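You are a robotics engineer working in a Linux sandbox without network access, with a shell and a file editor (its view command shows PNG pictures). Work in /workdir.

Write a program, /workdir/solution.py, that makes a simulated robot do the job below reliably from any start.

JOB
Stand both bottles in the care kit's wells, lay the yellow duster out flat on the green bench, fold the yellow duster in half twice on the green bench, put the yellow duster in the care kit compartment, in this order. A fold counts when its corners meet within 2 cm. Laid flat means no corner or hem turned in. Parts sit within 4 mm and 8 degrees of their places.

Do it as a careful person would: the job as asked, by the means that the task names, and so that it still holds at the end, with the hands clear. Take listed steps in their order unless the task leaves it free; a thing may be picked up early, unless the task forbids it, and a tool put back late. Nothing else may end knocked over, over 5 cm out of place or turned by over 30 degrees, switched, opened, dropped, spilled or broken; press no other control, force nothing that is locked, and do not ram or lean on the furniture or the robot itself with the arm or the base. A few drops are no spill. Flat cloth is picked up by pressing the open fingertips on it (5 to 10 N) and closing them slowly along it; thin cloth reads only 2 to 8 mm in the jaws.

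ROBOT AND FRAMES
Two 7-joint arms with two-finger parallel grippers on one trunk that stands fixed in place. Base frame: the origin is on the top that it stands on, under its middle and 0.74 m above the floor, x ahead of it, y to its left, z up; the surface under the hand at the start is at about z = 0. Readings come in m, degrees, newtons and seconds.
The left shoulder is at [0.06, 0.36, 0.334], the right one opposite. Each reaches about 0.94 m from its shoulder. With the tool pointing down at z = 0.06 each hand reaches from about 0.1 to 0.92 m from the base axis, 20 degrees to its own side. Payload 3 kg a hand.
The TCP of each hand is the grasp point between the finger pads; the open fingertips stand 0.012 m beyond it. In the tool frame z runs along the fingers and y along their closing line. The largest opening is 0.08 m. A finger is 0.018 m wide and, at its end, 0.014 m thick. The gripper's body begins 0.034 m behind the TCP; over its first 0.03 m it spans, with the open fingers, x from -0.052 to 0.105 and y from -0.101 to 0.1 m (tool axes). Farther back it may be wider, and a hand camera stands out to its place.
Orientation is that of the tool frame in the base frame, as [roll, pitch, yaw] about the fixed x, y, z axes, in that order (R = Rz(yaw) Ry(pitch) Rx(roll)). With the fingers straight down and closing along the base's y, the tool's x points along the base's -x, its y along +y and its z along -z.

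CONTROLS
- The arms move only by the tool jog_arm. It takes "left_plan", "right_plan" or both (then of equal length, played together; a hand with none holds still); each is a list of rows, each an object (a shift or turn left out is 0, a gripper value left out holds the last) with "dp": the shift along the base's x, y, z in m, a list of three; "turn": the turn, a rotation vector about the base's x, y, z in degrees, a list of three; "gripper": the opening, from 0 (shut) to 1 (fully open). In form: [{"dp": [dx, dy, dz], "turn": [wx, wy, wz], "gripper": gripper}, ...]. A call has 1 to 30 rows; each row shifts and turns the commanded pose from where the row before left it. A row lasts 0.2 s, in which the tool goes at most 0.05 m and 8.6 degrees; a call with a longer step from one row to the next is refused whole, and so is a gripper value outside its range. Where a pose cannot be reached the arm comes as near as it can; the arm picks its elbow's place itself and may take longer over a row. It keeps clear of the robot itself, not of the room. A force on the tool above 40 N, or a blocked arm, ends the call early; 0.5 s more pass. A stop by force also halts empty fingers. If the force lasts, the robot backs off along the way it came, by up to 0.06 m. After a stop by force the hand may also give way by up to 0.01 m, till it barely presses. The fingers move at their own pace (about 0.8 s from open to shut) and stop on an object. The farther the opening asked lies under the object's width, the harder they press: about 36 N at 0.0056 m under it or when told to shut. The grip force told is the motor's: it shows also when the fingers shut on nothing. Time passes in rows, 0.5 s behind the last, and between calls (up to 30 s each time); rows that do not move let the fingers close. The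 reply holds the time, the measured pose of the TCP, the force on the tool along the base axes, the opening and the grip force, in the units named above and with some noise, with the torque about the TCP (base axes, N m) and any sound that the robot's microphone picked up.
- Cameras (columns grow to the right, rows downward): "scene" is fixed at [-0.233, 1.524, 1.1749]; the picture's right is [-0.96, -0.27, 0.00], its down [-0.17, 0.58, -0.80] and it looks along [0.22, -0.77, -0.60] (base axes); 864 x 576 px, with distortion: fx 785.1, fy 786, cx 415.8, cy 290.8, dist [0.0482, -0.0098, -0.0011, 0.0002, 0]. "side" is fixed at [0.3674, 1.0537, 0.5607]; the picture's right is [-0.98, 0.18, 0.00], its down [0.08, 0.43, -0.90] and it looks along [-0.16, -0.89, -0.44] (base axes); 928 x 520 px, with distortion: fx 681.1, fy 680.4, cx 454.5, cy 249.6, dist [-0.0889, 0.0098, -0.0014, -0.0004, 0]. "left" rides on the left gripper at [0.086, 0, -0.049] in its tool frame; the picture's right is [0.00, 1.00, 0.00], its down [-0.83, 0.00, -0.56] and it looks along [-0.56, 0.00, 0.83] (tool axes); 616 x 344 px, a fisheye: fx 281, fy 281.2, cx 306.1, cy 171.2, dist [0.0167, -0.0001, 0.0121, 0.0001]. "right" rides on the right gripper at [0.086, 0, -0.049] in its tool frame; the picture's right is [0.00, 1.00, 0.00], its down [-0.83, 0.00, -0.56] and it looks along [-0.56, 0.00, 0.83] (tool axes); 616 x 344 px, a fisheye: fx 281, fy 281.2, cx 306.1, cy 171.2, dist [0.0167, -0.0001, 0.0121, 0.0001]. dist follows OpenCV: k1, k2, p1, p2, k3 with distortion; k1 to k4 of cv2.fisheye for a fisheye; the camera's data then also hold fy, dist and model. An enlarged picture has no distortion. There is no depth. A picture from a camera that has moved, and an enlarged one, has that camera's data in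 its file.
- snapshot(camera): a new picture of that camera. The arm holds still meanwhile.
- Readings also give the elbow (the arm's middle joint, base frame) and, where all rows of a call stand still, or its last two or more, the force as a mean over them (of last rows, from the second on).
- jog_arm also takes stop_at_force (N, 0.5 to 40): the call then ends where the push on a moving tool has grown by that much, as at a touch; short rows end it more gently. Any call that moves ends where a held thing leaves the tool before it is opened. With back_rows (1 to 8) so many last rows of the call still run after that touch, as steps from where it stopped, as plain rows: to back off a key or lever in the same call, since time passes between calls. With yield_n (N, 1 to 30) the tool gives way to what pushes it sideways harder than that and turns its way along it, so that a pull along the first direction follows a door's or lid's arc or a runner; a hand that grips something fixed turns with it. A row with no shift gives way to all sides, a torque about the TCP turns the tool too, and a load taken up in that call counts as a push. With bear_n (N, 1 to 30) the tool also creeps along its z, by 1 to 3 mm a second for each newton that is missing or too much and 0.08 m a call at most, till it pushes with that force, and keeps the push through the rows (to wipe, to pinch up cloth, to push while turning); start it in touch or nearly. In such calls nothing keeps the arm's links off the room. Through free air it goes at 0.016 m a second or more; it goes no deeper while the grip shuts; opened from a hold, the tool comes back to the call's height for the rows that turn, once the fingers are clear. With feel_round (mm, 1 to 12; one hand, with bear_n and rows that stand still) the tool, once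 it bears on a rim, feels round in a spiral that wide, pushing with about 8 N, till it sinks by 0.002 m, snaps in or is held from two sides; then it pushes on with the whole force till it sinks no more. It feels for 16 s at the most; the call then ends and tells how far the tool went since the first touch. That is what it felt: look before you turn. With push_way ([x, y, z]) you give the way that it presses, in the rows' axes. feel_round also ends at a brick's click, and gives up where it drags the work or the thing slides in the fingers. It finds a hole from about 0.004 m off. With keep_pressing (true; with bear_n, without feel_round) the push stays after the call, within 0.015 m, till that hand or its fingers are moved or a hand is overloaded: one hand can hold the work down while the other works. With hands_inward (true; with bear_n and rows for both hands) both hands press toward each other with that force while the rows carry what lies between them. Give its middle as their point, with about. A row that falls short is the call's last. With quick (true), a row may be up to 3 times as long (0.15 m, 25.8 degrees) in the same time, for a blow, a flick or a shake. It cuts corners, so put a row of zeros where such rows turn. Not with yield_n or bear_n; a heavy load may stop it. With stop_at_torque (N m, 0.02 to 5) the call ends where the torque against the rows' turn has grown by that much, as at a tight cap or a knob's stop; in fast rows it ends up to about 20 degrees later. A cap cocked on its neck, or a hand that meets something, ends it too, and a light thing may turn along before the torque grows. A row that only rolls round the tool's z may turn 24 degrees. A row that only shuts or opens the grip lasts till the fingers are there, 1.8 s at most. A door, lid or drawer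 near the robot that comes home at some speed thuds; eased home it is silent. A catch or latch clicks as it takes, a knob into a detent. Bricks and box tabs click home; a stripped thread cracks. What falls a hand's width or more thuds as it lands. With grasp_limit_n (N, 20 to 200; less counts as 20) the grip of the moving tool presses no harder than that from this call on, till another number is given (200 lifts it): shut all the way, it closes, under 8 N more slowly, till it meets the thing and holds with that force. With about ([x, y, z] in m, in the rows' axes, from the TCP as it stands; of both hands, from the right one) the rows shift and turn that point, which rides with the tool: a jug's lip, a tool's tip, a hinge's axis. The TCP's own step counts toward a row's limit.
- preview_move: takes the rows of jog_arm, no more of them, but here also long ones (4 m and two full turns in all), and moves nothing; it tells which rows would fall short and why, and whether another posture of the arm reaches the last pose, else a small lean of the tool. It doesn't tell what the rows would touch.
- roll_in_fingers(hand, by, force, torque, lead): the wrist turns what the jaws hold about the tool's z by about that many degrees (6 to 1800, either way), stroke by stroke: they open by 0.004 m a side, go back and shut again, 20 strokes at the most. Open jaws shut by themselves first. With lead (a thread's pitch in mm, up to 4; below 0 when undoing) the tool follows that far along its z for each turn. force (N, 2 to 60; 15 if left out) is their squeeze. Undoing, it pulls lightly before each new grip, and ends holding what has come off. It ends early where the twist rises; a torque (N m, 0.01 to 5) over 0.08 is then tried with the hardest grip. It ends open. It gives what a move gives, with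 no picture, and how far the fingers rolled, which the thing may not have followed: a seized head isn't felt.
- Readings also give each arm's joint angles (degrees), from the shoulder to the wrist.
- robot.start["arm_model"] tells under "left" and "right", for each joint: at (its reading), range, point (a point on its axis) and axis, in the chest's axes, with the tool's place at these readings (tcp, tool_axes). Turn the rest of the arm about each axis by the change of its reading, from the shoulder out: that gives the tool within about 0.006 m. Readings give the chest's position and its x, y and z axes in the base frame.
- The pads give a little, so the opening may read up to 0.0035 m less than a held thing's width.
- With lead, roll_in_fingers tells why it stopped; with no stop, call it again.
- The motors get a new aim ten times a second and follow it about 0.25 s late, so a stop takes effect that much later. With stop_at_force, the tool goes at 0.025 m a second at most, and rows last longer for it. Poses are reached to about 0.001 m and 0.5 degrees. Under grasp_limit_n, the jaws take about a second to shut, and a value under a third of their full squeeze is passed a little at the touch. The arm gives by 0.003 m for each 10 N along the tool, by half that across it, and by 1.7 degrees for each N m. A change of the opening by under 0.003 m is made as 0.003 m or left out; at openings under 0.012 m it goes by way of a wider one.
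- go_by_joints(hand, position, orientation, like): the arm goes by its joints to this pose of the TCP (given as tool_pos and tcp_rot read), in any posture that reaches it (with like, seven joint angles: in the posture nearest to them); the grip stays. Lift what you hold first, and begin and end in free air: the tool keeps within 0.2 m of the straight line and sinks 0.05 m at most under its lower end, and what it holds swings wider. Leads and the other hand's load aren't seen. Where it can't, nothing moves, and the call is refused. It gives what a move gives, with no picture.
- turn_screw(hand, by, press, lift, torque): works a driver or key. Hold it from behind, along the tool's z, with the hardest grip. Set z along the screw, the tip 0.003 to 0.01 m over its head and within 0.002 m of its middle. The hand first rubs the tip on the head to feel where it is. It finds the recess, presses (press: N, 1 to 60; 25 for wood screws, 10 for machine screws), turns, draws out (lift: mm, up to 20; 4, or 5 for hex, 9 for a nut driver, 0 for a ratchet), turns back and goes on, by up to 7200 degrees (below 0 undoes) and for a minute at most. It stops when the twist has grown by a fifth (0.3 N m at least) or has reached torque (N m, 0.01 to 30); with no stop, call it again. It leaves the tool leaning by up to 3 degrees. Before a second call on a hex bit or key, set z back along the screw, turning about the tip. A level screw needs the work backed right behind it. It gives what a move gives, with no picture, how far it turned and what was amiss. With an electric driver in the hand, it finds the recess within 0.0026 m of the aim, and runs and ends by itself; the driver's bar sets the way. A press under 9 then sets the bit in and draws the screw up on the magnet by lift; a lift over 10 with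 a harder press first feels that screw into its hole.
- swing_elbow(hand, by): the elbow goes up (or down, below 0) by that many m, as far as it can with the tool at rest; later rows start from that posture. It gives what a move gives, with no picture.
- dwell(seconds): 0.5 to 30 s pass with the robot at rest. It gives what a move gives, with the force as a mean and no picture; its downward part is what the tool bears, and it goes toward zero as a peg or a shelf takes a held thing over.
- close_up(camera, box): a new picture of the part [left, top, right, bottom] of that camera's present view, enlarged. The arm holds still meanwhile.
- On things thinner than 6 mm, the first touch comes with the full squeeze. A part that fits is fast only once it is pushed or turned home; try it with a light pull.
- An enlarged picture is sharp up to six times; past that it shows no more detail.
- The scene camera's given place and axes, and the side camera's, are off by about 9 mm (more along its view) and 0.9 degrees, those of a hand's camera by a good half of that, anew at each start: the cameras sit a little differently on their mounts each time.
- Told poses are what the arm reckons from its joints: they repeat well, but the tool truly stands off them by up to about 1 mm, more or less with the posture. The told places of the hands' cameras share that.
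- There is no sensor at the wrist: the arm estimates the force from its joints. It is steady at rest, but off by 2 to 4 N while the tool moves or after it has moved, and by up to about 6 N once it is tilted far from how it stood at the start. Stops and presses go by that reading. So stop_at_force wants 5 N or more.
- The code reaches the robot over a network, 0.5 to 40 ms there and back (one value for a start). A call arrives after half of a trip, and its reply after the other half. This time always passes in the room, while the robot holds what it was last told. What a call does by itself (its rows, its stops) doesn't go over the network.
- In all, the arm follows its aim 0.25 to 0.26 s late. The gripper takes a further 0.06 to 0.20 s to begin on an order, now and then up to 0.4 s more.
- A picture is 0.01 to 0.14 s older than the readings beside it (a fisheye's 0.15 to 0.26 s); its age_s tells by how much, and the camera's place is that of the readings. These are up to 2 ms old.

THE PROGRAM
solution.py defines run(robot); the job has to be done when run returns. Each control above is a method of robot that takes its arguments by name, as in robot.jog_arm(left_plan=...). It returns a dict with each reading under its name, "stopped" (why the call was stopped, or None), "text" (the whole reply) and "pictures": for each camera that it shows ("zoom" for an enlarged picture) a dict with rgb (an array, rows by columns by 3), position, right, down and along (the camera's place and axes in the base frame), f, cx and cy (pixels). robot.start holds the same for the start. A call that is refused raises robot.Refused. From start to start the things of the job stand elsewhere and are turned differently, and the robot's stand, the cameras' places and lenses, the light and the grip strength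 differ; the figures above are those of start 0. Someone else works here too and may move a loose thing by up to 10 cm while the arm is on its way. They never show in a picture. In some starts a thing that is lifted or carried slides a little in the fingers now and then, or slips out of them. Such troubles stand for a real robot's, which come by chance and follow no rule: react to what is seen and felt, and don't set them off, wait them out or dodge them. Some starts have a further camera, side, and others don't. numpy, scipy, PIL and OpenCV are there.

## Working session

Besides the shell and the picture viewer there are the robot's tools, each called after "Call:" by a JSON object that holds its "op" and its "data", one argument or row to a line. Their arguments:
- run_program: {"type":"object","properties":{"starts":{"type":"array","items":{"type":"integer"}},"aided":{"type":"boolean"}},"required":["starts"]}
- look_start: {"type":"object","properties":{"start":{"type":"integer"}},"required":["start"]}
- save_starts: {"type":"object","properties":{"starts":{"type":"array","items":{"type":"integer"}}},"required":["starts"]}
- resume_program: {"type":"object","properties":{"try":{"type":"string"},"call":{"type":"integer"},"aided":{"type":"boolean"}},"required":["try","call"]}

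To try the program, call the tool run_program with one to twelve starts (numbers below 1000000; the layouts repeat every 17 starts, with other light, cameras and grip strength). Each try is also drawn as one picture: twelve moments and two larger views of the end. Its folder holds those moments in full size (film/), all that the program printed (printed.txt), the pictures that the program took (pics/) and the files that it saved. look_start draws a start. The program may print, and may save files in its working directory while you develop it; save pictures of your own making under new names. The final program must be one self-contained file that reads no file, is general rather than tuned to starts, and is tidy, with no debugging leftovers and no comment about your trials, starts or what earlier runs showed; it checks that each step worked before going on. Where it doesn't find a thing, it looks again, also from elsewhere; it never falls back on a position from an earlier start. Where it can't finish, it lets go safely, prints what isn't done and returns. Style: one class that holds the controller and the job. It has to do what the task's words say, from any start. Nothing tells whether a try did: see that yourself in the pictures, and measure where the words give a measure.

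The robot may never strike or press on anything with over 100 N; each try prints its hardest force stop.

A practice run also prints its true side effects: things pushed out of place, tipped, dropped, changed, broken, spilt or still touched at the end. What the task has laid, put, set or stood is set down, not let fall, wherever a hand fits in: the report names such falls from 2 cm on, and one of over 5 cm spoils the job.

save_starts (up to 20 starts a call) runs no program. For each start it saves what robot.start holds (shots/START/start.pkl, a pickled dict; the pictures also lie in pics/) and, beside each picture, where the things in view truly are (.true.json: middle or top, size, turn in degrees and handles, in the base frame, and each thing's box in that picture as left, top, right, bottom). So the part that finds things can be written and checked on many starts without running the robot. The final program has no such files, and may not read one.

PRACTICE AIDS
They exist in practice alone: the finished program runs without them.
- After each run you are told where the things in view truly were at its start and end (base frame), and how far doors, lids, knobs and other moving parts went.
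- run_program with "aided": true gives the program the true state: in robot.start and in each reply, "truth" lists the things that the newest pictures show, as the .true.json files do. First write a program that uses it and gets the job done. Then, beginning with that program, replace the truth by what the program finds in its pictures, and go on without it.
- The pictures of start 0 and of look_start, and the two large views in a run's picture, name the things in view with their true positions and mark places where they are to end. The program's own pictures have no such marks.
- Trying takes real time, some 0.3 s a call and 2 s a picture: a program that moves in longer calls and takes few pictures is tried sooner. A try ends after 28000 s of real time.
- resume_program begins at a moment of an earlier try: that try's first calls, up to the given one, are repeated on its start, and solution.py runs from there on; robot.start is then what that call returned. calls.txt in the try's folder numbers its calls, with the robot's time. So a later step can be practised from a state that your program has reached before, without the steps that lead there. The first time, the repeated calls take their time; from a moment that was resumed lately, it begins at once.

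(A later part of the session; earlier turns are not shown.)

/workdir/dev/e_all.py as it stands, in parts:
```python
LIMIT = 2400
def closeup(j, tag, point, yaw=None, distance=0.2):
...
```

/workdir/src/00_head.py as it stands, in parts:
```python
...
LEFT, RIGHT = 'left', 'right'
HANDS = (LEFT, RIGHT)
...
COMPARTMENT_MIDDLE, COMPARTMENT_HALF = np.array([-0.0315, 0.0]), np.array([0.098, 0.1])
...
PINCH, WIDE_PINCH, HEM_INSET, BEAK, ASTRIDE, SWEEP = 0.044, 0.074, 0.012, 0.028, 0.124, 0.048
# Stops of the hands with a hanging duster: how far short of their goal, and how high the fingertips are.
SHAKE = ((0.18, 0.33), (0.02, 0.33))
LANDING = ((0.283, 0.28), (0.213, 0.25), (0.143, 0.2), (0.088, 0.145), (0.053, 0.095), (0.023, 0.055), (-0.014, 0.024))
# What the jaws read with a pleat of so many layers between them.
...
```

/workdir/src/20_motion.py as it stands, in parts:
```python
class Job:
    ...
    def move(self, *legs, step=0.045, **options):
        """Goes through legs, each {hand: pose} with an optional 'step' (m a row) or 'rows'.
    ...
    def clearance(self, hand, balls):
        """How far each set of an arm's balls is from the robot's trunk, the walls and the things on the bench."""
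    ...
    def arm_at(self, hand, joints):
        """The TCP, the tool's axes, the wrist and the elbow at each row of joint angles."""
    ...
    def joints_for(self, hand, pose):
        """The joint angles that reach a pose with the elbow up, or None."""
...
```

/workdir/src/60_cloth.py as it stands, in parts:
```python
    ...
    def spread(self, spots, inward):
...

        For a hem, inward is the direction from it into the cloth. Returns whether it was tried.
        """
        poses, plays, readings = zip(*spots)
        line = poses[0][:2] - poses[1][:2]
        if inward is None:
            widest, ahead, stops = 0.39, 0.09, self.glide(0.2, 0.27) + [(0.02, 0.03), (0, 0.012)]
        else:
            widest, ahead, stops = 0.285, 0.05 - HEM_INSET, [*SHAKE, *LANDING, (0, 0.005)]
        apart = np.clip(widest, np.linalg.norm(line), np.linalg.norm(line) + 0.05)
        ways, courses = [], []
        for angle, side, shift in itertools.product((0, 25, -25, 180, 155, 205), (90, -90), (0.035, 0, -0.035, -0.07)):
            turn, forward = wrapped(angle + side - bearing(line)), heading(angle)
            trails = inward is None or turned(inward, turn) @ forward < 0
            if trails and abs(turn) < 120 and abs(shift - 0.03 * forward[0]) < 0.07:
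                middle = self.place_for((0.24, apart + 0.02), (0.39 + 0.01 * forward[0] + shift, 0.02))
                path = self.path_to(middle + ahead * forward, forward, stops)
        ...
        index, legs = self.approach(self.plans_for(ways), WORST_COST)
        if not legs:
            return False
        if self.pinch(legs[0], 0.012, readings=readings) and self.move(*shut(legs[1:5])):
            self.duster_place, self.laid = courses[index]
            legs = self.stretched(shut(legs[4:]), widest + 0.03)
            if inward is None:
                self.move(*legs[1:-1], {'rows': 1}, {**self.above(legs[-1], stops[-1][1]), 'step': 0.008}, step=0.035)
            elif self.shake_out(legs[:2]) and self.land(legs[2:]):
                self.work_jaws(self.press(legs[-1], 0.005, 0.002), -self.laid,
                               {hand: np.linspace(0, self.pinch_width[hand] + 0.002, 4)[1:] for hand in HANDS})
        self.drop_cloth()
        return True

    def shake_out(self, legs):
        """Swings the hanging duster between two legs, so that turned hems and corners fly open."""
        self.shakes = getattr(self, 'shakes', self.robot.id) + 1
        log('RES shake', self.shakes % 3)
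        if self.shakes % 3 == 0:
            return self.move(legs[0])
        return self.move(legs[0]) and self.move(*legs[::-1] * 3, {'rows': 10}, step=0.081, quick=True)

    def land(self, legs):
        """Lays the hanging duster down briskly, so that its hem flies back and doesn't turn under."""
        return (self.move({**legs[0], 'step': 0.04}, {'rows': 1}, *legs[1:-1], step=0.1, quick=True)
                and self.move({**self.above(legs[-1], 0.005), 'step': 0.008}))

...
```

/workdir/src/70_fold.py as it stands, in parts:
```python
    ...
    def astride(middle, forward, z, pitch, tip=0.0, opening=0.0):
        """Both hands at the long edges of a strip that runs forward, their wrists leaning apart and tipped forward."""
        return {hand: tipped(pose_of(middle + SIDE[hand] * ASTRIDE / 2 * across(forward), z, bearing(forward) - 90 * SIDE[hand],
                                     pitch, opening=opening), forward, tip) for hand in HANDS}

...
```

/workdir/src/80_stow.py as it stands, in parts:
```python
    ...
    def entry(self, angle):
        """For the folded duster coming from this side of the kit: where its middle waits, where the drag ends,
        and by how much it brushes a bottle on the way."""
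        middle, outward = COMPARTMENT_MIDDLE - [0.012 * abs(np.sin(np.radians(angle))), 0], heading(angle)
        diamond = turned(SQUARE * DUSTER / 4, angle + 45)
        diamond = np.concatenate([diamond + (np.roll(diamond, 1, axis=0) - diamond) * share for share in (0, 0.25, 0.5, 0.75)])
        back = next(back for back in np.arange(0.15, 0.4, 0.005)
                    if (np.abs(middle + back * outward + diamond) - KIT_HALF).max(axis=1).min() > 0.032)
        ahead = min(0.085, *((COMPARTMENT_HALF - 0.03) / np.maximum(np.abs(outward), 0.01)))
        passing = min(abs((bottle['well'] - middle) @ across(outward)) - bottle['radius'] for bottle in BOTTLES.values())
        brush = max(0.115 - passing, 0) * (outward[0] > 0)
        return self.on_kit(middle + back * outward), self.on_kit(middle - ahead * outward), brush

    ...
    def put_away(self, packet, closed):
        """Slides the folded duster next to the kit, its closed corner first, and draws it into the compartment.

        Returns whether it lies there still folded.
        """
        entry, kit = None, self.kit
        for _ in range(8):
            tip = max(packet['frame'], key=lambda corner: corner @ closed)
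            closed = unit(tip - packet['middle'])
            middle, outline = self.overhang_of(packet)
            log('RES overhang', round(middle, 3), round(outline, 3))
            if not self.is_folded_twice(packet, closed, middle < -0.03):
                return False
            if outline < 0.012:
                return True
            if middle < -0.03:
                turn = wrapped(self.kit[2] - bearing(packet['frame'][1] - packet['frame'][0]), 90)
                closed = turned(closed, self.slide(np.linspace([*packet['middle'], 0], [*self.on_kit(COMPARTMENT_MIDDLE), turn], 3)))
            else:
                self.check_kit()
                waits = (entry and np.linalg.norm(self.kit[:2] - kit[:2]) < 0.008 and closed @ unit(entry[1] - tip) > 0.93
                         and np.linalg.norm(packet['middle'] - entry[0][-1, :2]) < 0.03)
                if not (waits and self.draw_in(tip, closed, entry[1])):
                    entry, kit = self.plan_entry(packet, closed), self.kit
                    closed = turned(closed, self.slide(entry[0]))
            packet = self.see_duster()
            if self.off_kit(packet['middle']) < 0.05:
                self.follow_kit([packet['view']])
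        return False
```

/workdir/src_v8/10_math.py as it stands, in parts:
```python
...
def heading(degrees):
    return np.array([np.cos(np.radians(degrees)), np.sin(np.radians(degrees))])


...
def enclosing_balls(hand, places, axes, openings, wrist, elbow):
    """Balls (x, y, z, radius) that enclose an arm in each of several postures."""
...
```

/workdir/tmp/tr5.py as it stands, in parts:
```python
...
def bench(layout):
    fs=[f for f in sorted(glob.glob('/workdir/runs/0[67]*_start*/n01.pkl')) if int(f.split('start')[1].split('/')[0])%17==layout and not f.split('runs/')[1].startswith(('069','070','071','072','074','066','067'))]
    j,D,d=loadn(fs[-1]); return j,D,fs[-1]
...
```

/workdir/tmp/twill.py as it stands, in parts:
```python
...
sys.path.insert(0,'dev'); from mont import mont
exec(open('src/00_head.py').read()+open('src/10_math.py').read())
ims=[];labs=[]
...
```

```bash
cd /workdir/tmp && cat > f2b.py <<'E'
from tr5 import *
j,D,f=bench(13)
def B(h,q):
    p,a,w,e=j.arm_at(h,np.array(q,float)); print(h,'tcp',p[0],'wrist',w[0],'elbow',e[0]); return enclosing_balls(h,p,a,np.array([0.07]),w,e)
for ql,qr in (([-12.5, 21.4, 46.4, 155.6, 18.9, -0.3, -77.9],[42.8, 19.7, 6.8, 142.0, 64.3, 10.5, -104.1]),([-4.5, 31.0, 36.6, 152.3, 16.1, -6.6, -79.3],[18.9, 31.1, 29.5, 141.2, 51.9, -2.1, -99.1])):
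    a,b=B(LEFT,ql),B(RIGHT,qr)
    G=np.linalg.norm(a[0,:,None,:3]-b[0,None,:,:3],axis=-1)-a[0,:,None,3]-b[0,None,:,3]
    print(G.min(),np.unravel_index(G.argmin(),G.shape), 'clear', j.clearance(LEFT,a), j.clearance(RIGHT,b))
    print(np.round(G[9:,9:]*1000).astype(int))
P=j.astride(np.array([0.394,0.038]),heading(0),0.016,-18,opening=WIDE_PINCH)
for h in HANDS: B(h,j.joints_for(h,P[h]))
E
python3 f2b.py; grep -n "RES pinch" -B8 ../runs/074*/log.txt | cut -c1-330 | head -40
```

```text
left tcp [0.395 0.1   0.063] wrist [0.308 0.18  0.255] elbow [0.237 0.338 0.607]
right tcp [ 0.394 -0.024  0.063] wrist [ 0.308 -0.068  0.266] elbow [ 0.188 -0.228  0.604]
0.04426277154144123 (np.int64(8), np.int64(8)) clear [0.07] [0.069]
[[114 100 123 170  95 152 231 308 378 443 429]
 [100 116 123 171 124 182 260 337 406 471 466]
 [123 124 125 160 105 151 223 295 361 423 430]
 [171 172 161 181 134 165 226 290 350 409 433]
 [151 126 139 170  89 127 193 262 325 385 387]
 [202 178 179 196 122 142 194 251 306 361 383]
 [276 253 245 251 184 189 226 271 316 363 404]
 [349 327 313 311 250 243 267 300 334 372 431]
 [415 394 375 367 311 296 309 331 354 382 458]
 [478 457 435 422 370 349 354 366 379 398 487]
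 [440 405 403 405 326 319 339 366 393 424 474]]
left tcp [0.398 0.101 0.016] wrist [0.312 0.18  0.208] elbow [0.283 0.328 0.571]
right tcp [ 0.391 -0.024  0.017] wrist [ 0.305 -0.074  0.218] elbow [ 0.259 -0.249  0.567]
0.04529995367422615 (np.int64(8), np.int64(8)) clear [0.022] [0.023]
[[113 101 123 171 103 161 239 316 385 450 441]
 [101 119 125 173 134 187 263 338 405 469 474]
 [122 125 126 161 115 159 229 299 364 426 437]
 [170 173 161 182 144 173 232 295 353 411 438]
 [148 124 136 168  95 136 203 272 336 397 398]
 [195 174 172 189 126 149 203 262 317 373 391]
 [266 247 236 241 187 195 234 281 327 375 410]
 [337 320 302 298 251 247 274 308 344 383 434]
 [402 386 363 353 312 299 314 338 363 392 458]
 [464 449 422 407 371 351 358 372 387 407 485]
 [438 407 400 399 333 328 351 379 408 440 479]]
left tcp [0.394 0.1   0.016] wrist [0.331 0.106 0.232] elbow [0.21  0.22  0.588]
right tcp [ 0.394 -0.024  0.016] wrist [ 0.317 -0.047  0.226] elbow [ 0.201 -0.189  0.573]
22-  #10 jog_arm rt=37 t=375.6 | r12 [0.4001, -0.0217, 0.0173] F=[1.5, -2.1, 0.3] o=0.0736 g=0.1
23-  !! stopped in row 12 (right hand): the force on the tool changed by as much as was asked; the commanded pose now lies on the row's line, as far along as the tool got [] q=[-3.6, 31.0, 35.9, 152.1, 14.5, -6.7, -77.3] [18.6, 31.4, 28.6, 140.7, 46.5, -1.6, -94.9]
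24-touch {'left': np.float64(0.0029), 'right': np.float64(0.0037)}
25-  #11 jog_arm rt=41 t=376.4 | l1 [0.3997, 0.0977, 0.0162] F=[-0.7, 0.3, 3.8] o=0.0738 g=0.0 | r1 [0.4001, -0.0218, 0.0169] F=[-0.2, -1.7, 5.0] o=0.0736 g=0.2
26-  #12 jog_arm rt=86 t=385.2 | l9 [0.4032, 0.0976, 0.0161] F=[-2.4, 0.1, 15.9] o=0.0055 g=8.4 | r9 [0.3968, -0.0211, 0.017] F=[-1.9, -0.9, 10.5] o=0.0053 g=9.4
27-  #13 jog_arm rt=93 t=386.5 | l4 [0.4029, 0.0976, 0.0163] F=[-0.4, 0.5, 6.2] o=0.0053 g=8.2 | r4 [0.3965, -0.0211, 0.0172] F=[-0.3, -1.5, 6.6] o=0.0051 g=8.4
28-  #14 jog_arm rt=98 t=387.9 | l4 [0.4028, 0.0974, 0.0174] F=[0.1, 0.5, 0.4] o=0.0053 g=7.9 | r4 [0.3964, -0.0216, 0.0176] F=[0.0, 0.0, 3.4] o=0.0051 g=7.8
29-  #15 jog_arm rt=104 t=389.2 | l4 [0.4025, 0.0976, 0.0194] F=[0.0, 0.3, 0.2] o=0.0053 g=8.2 | r4 [0.3964, -0.0214, 0.0197] F=[0.5, -0.2, 1.9] o=0.0051 g=7.5
30:RES pinch 0 {'left': (0.0053, 8.2, array([  0.399,   0.098, -89.717, -18.   ,   0.074])), 'right': (0.0051, 7.5, array([  0.4  ,  -0.021,  90.283, -18.   ,   0.074]))}
```

```bash
cd /workdir && grep -h "leant" runs/*/log.txt | sed 's/.*\(the [a-z ]*leant[^]]*\)\]/\1/' | cut -c1-200 | head -40; grep -l leant runs/*/log.txt | wc -l; ls runs/075*/; cat runs/075*/calls.txt | sed -n 205,220p | cut -c1-250
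```

```text
the right forearm leant on something, up to 30 N' q=[-44.5, 32.8, 94.0, 111.2, -16.1, 88.8, 50.3] [-135.7, 46.2, 138.8, 151.3, -29.7, 74.4, 15.5]
the right forearm leant on something, up to 171 N', 'hardest press of base, trunk or arm so far: 144 N' q=[-36.5, 28.4, 84.9, 102.9, -8.2, 91.6, 52.9] [26.2, -40.2, -29.2, 148.7, -17.7, 79.0, 10.4]
the right forearm leant on something, up to 228 N', 'hardest press of base, trunk or arm so far: 220 N' q=[10.9, -9.0, 27.4, 119.2, 19.2, 90.4, 33.6] [38.4, -45.9, -38.5, 146.9, -24.9, 84.0, 17.6]
the right forearm leant on something, up to 141 N', 'hardest press of base, trunk or arm so far: 220 N' q=[9.8, -19.9, 23.0, 129.2, 20.1, 92.4, 26.6] [42.0, -47.1, -41.2, 147.5, -27.1, 83.7, 20.5]
the right forearm leant on something, up to 14 N', 'hardest press of base, trunk or arm so far: 220 N' q=[9.8, -19.9, 23.0, 129.3, 20.1, 92.4, 26.6] [42.0, -47.1, -41.2, 147.5, -27.1, 83.7, 20.5]
the right forearm leant on something, up to 145 N', 'hardest press of base, trunk or arm so far: 220 N' q=[9.8, -20.0, 22.9, 129.3, 20.1, 92.4, 26.5] [38.7, -45.3, -38.7, 147.6, -24.5, 82.5, 18.1]
the right forearm leant on something, up to 71 N', 'hardest press of base, trunk or arm so far: 220 N' q=[15.5, -24.4, 23.9, 145.6, 20.8, 89.4, 14.6] [-124.9, 43.9, 145.4, 162.5, -27.3, 57.1, -10.3]
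the right forearm leant on something, up to 139 N', 'hardest press of base, trunk or arm so far: 220 N' q=[12.1, -22.3, 22.6, 135.9, 20.3, 91.4, 22.2] [-137.2, 46.5, 145.0, 154.9, -26.4, 74.2, 8.0]
the right forearm leant on something, up to 97 N', 'hardest press of base, trunk or arm so far: 220 N' q=[13.1, -21.7, 24.3, 138.3, 18.3, 91.2, 22.2] [-131.7, 47.2, 143.5, 157.8, -28.8, 70.3, 4.9]
the right forearm leant on something, up to 119 N', 'hardest press of base, trunk or arm so far: 220 N' q=[13.4, -22.0, 24.3, 139.1, 18.3, 90.7, 21.3] [-134.6, 45.6, 146.6, 158.7, -26.5, 67.8, 1.8]
the right forearm leant on something, up to 71 N', 'hardest press of base, trunk or arm so far: 220 N' q=[10.5, -19.6, 22.2, 129.4, 20.1, 92.6, 26.9] [-140.9, 45.7, 141.4, 148.3, -24.8, 81.4, 16.9]
the right forearm leant on something, up to 123 N', 'hardest press of base, trunk or arm so far: 220 N' q=[13.0, -21.1, 24.2, 137.4, 18.0, 91.5, 22.2] [-135.5, 45.9, 146.1, 157.4, -26.2, 70.1, 3.6]
the right forearm leant on something, up to 79 N', 'hardest press of base, trunk or arm so far: 220 N' q=[13.6, -22.2, 24.3, 139.3, 18.3, 90.7, 21.4] [-131.0, 47.2, 143.7, 158.5, -28.8, 68.9, 3.3]
the right forearm leant on something, up to 11 N', 'hardest press of base, trunk or arm so far: 220 N' q=[13.6, -22.2, 24.3, 139.3, 18.3, 90.7, 21.4] [-131.0, 47.2, 143.7, 158.6, -28.7, 68.9, 3.3]
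the right forearm leant on something, up to 129 N', 'hardest press of base, trunk or arm so far: 220 N' q=[12.7, -21.4, 23.6, 136.2, 18.8, 91.3, 22.9] [-136.5, 46.4, 144.9, 155.7, -26.5, 72.9, 7.2]
the right forearm leant on something, up to 138 N', 'hardest press of base, trunk or arm so far: 220 N' q=[12.8, -21.0, 23.6, 136.2, 18.6, 91.8, 23.1] [-136.2, 46.3, 145.3, 156.4, -26.6, 72.1, 5.9]
the right forearm leant on something, up to 130 N', 'hardest press of base, trunk or arm so far: 220 N' q=[12.9, -21.1, 23.7, 136.4, 18.3, 91.6, 22.6] [-136.7, 46.0, 145.6, 156.4, -26.1, 71.8, 5.7]
the right forearm leant on something, up to 67 N', 'hardest press of base, trunk or arm so far: 220 N' q=[13.6, -22.9, 22.8, 140.0, 20.7, 89.8, 19.2] [-131.5, 47.3, 143.8, 158.3, -28.4, 69.5, 4.0]
the right forearm leant on something, up to 144 N', 'hardest press of base, trunk or arm so far: 220 N' q=[12.6, -21.3, 23.5, 136.0, 18.6, 91.4, 23.8] [-137.6, 45.9, 145.6, 155.8, -26.0, 72.6, 6.2]
the right forearm leant on something, up to 162 N', 'hardest press of base, trunk or arm so far: 220 N' q=[13.8, -21.6, 24.1, 139.1, 17.9, 91.2, 21.4] [-133.6, 45.8, 145.4, 158.9, -27.6, 67.9, 2.0]
the right forearm leant on something, up to 71 N', 'hardest press of base, trunk or arm so far: 220 N' q=[11.2, -20.3, 22.2, 130.4, 19.8, 92.3, 26.5] [-141.1, 45.8, 142.4, 149.3, -24.8, 80.7, 16.0]
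the right forearm leant on something, up to 377 N', 'hardest press of base, trunk or arm so far: 376 N' q=[14.0, -21.3, 24.3, 139.0, 17.7, 91.1, 21.3] [-133.5, 45.3, 144.5, 158.5, -28.9, 68.7, 2.8]
the right forearm leant on something, up to 113 N', 'hardest press of base, trunk or arm so far: 376 N' q=[14.0, -21.4, 24.3, 139.3, 17.7, 90.8, 21.4] [-133.1, 45.9, 145.3, 159.1, -27.4, 67.3, 1.1]
the right forearm leant on something, up to 49 N', 'hardest press of base, trunk or arm so far: 376 N' q=[11.4, -20.1, 22.1, 130.5, 19.6, 92.4, 26.4] [-137.5, 47.4, 139.7, 149.1, -26.9, 82.0, 18.0]
the right forearm leant on something, up to 17 N', 'hardest press of base, trunk or arm so far: 376 N' q=[11.4, -20.1, 22.0, 130.5, 19.6, 92.4, 26.4] [-137.5, 47.4, 139.8, 149.0, -26.9, 82.1, 18.0]
the right forearm leant on something, up to 135 N', 'hardest press of base, trunk or arm so far: 376 N' q=[13.5, -21.4, 23.6, 137.9, 18.3, 91.2, 22.5] [-135.5, 45.7, 146.0, 157.4, -26.5, 69.8, 3.8]
the right forearm leant on something, up to 58 N', 'hardest press of base, trunk or arm so far: 376 N' q=[13.8, -21.6, 23.9, 138.7, 18.0, 91.1, 22.1] [-131.4, 47.2, 143.8, 158.3, -28.4, 69.3, 3.9]
the right forearm leant on something, up to 130 N', 'hardest press of base, trunk or arm so far: 376 N' q=[12.9, -20.8, 23.2, 135.7, 18.6, 91.7, 23.4] [-137.2, 46.4, 144.9, 156.1, -26.5, 72.5, 6.6]
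the right forearm leant on something, up to 118 N', 'hardest press of base, trunk or arm so far: 376 N' q=[13.3, -21.6, 23.3, 136.8, 18.4, 91.0, 22.8] [-136.1, 46.3, 145.3, 156.6, -26.7, 71.7, 5.9]
the right forearm leant on something, up to 122 N', 'hardest press of base, trunk or arm so far: 376 N' q=[13.2, -20.9, 23.2, 136.2, 18.3, 91.8, 22.8] [-136.8, 46.0, 145.8, 156.2, -25.8, 72.0, 5.8]
the right forearm leant on something, up to 79 N', 'hardest press of base, trunk or arm so far: 376 N' q=[14.0, -21.2, 23.9, 138.4, 17.7, 91.2, 21.6] [-131.4, 47.2, 143.6, 158.1, -28.3, 69.5, 3.6]
the right forearm leant on something, up to 126 N', 'hardest press of base, trunk or arm so far: 376 N' q=[13.0, -21.5, 23.1, 136.2, 19.0, 91.1, 24.0] [-137.0, 46.3, 144.9, 155.9, -26.1, 72.7, 6.7]
the right forearm leant on something, up to 113 N', 'hardest press of base, trunk or arm so far: 376 N' q=[13.5, -22.3, 22.0, 137.9, 20.4, 90.3, 20.4] [-136.2, 46.0, 145.5, 156.4, -26.1, 71.8, 5.5]
the right forearm leant on something, up to 99 N', 'hardest press of base, trunk or arm so far: 376 N' q=[13.9, -21.6, 23.6, 138.8, 18.4, 90.8, 22.6] [-134.0, 46.1, 145.7, 158.4, -27.0, 68.6, 2.4]
the right forearm leant on something, up to 89 N', 'hardest press of base, trunk or arm so far: 376 N' q=[11.6, -19.8, 21.8, 129.9, 19.6, 92.5, 26.5] [-140.5, 46.1, 141.6, 149.3, -25.2, 80.8, 16.6]
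the right forearm leant on something, up to 118 N', 'hardest press of base, trunk or arm so far: 376 N' q=[13.8, -22.4, 22.1, 138.9, 20.5, 90.1, 20.3] [-135.5, 45.7, 146.0, 157.3, -26.2, 70.0, 3.8]
the right forearm leant on something, up to 69 N', 'hardest press of base, trunk or arm so far: 376 N' q=[14.2, -21.4, 23.8, 138.8, 17.8, 90.8, 22.1] [-133.3, 46.0, 145.7, 158.5, -26.7, 68.2, 1.8]
the right forearm leant on something, up to 30 N', 'hardest press of base, trunk or arm so far: 376 N' q=[11.7, -20.0, 21.7, 130.3, 19.7, 92.0, 26.4] [-137.7, 47.5, 139.8, 148.8, -26.7, 82.2, 18.2]
the right forearm leant on something, up to 14 N', 'hardest press of base, trunk or arm so far: 376 N' q=[11.7, -20.0, 21.7, 130.3, 19.7, 92.0, 26.4] [-137.7, 47.5, 139.8, 148.8, -26.7, 82.2, 18.1]
the right forearm leant on something, up to 139 N', 'hardest press of base, trunk or arm so far: 376 N' q=[14.4, -21.5, 23.8, 139.0, 17.7, 90.9, 21.4] [-133.8, 45.6, 145.8, 158.7, -26.9, 67.8, 1.1]
11
c03_F2.pkl
c05_F2.pkl
c07_F2.pkl
calls.txt
film
film.png
log.txt
n01.jpg
n01.pkl
n02.jpg
n02.pkl
n03.jpg
n03.pkl
n04.jpg
n04.pkl
n05.jpg
n05.pkl
n06.jpg
n06.pkl
n07.jpg
n07.pkl
pics
printed.txt
solution.py
205 357.4 s close_up
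206 363.5 s go_by_joints
207 366.5 s go_by_joints
208 369.2 s jog_arm
209 369.9 s jog_arm
210 373.4 s jog_arm
211 377.1 s jog_arm
212 377.8 s jog_arm
213 383.1 s jog_arm
214 384.4 s jog_arm
215 385.8 s jog_arm
216 387.1 s jog_arm
217 391.9 s jog_arm
218 395.3 s jog_arm
219 396.4 s jog_arm
220 398.5 s jog_arm
```

```bash
cd /workdir && for f in $(grep -l leant runs/*/log.txt); do echo $f $(grep -c leant $f) $(grep -h leant $f | head -1 | sed 's/.*\(the [a-z ]*leant[^]]*\)\]/\1/' | cut -c1-220); done; grep -h "arm near the other" runs/0[4-7]*/log.txt | wc -l; grep -h "the arm was blocked" runs/0[67]*/log.txt | sed 's/.*blocked \(([^)]*)\).*/\1/' | sort | uniq -c
```

```text
runs/011_start1/log.txt 1 the right forearm leant on something, up to 30 N' q=[-44.5, 32.8, 94.0, 111.2, -16.1, 88.8, 50.3] [-135.7, 46.2, 138.8, 151.3, -29.7, 74.4, 15.5]
runs/011_start14/log.txt 1 the right forearm leant on something, up to 171 N', 'hardest press of base, trunk or arm so far: 144 N' q=[-36.5, 28.4, 84.9, 102.9, -8.2, 91.6, 52.9] [26.2, -40.2, -29.2, 148.7, -17.7, 79.0, 10.4]
runs/012_start1/log.txt 68 the right forearm leant on something, up to 228 N', 'hardest press of base, trunk or arm so far: 220 N' q=[10.9, -9.0, 27.4, 119.2, 19.2, 90.4, 33.6] [38.4, -45.9, -38.5, 146.9, -24.9, 84.0, 17.6]
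runs/012_start14/log.txt 3 the right forearm leant on something, up to 189 N', 'hardest press of base, trunk or arm so far: 102 N' q=[-89.2, 1.8, 126.2, 110.8, 13.8, 91.3, 35.2] [93.0, -34.5, -50.6, 156.6, -35.1, 52.0, 83.2]
runs/012_start7/log.txt 6 the right forearm leant on something, up to 130 N', 'hardest press of base, trunk or arm so far: 98 N' q=[52.9, 0.5, -21.1, 109.0, 13.8, 92.9, 29.7] [71.7, -35.3, -30.2, 166.3, -17.8, 39.1, 63.0]
runs/012_start9/log.txt 71 the right forearm leant on something, up to 59 N', 'hardest press of base, trunk or arm so far: 58 N' q=[16.7, 0.0, 16.1, 119.0, 9.6, 77.3, 27.1] [35.8, -43.7, -14.2, 162.4, -5.7, 66.8, 33.2]
runs/047_start13/log.txt 1 the right forearm leant on something, up to 32 N' q=[13.1, -16.7, 38.1, 149.0, 10.5, 45.1, -10.3] [81.0, -53.4, -58.0, 145.3, -45.4, 73.1, -1.5]
runs/065_start12/log.txt 1 the right forearm leant on something, up to 53 N', 'hardest press of base, trunk or arm so far: 50 N' q=[16.6, -54.2, 36.8, 157.4, 23.4, 99.0, -57.2] [63.2, -42.9, -3.1, 159.1, 8.3, 82.0, -32.9]
runs/065_start7/log.txt 2 the right forearm leant on something, up to 17 N' q=[41.3, -40.7, 17.8, 159.3, 6.0, 96.9, -39.3] [79.5, -41.6, -17.1, 161.5, 5.8, 65.4, -24.7]
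runs/065_start9/log.txt 1 the right forearm leant on something, up to 19 N' q=[52.9, -50.6, 2.5, 163.0, 10.4, 86.3, -38.9] [67.2, -43.0, -7.1, 159.0, 7.0, 80.8, -28.6]
runs/075_start13/log.txt 1 the right forearm leant on something, up to 12 N' q=[-4.5, 31.0, 36.6, 152.3, 16.1, -6.6, -79.3] [18.9, 31.1, 29.5, 141.2, 51.9, -2.1, -99.1]
14
      7 (arm near the other arm)
      2 (forearm on something outside)
```

```bash
cd /workdir && cat > tmp/shk.py <<'E'
import glob,re,sys
import numpy as np
R={0:[],1:[]}
for f in sorted(sum((glob.glob(g) for g in sys.argv[1:]),[])):
    prev=None; sh=None
    for l in open(f):
        if l.startswith('RES shake'): sh=int(l.split()[2])>0
        if l.startswith('RES note'):
            w=l.split(); a=float(w[5]); what=w[3]
            if sh is not None and prev is not None: R[int(sh)].append((prev,a,what))
            prev=a; sh=None
for k in R:
    print('shake',k,len(R[k]))
    for lo,hi in ((0,0.6),(0.6,0.85),(0.85,1.2)):
        x=[r for r in R[k] if lo<=r[0]<hi]
        print('  from',lo,len(x),' '.join(f"{r[1]:.2f}{r[2][0]}" for r in sorted(x,key=lambda r:r[1])))
E
python3 tmp/shk.py 'runs/073*/log.txt'; ls runs | grep -E '^0(6[0-9]|7)' | tr '\n' ' '
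```

```text
shake 0 19
  from 0 10 0.38h 0.39h 0.43h 0.45h 0.72c 0.73c 0.84w 0.84w 0.89c 1.07f
  from 0.6 6 0.87w 0.98w 0.99w 1.03t 1.06t 1.09f
  from 0.85 3 0.99t 1.00w 1.06f
shake 1 32
  from 0 20 0.30h 0.31h 0.32h 0.33h 0.36h 0.39h 0.40h 0.45h 0.47h 0.48c 0.57h 0.62c 0.66h 0.70c 0.70c 0.75c 0.77c 0.80f 0.86h 0.98t
  from 0.6 6 0.97h 0.98t 1.00w 1.05t 1.08f 1.08f
  from 0.85 6 0.35h 0.85w 0.86w 0.98t 1.04w 1.05f
060_start13 061_start13 062_start13 063_start13 064_start13 065_start0 065_start1 065_start12 065_start15 065_start2 065_start3 065_start4 065_start5 065_start6 065_start7 065_start8 065_start9 066_start0 067_start13 068_start0 068_start1 068_start10 068_start11 068_start14 068_start15 068_start2 068_start3 068_start4 068_start7 068_start8 068_start9 069_start13 070_start13 071_start13 072_start13 073_start100 073_start101 073_start102 073_start103 073_start104 073_start105 073_start106 073_start107 073_start108 073_start109 073_start110 073_start111 074_start13 075_start13 
```

```bash
cd /workdir && python3 - <<'E'
import re
def sub(f,a,b):
    s=open(f).read(); assert s.count(a)==1,(f,a,s.count(a)); open(f,'w').write(s.replace(a,b))
sub('src/00_head.py','SHAKE = ((0.18, 0.33), (0.02, 0.33))\nLANDING = ((0.283, 0.28), (0.213, 0.25), (0.143, 0.2), (0.088, 0.145), (0.053, 0.095), (0.023, 0.055), (-0.014, 0.024))',
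 'LANDING = ((0.18, 0.33), (0.283, 0.28), (0.213, 0.25), (0.143, 0.2), (0.088, 0.145), (0.053, 0.095), (0.023, 0.055),\n           (-0.014, 0.024), (0, 0.005))')
sub('src/60_cloth.py','[*SHAKE, *LANDING, (0, 0.005)]','LANDING')
sub('src/60_cloth.py','elif self.shake_out(legs[:2]) and self.land(legs[2:]):','elif self.move(legs[0]) and self.land(legs[1:]):')
s=open('src/60_cloth.py').read()
a=s.index('    def shake_out'); b=s.index('    def land(')
open('src/60_cloth.py','w').write(s[:a]+s[b:])
sub('src/80_stow.py','(COMPARTMENT_HALF - 0.03)','(COMPARTMENT_HALF - 0.025)')
sub('src/80_stow.py','entry, kit = None, self.kit\n        for _ in range(8):','entry, kit, allowed = None, self.kit, 0.002\n        for _ in range(9):')
sub('src/80_stow.py','if outline < 0.012:','if outline < allowed:')
sub('src/80_stow.py',"""            if middle < -0.03:
                turn""","""            if middle < -0.03:
                allowed += 0.008
                turn""")
E
sed -i 's/^LIMIT = 2400/LIMIT = 2300/' dev/e_all.py; dev/build.sh dev/e_all.py
```

```text
1905 solution.py
```

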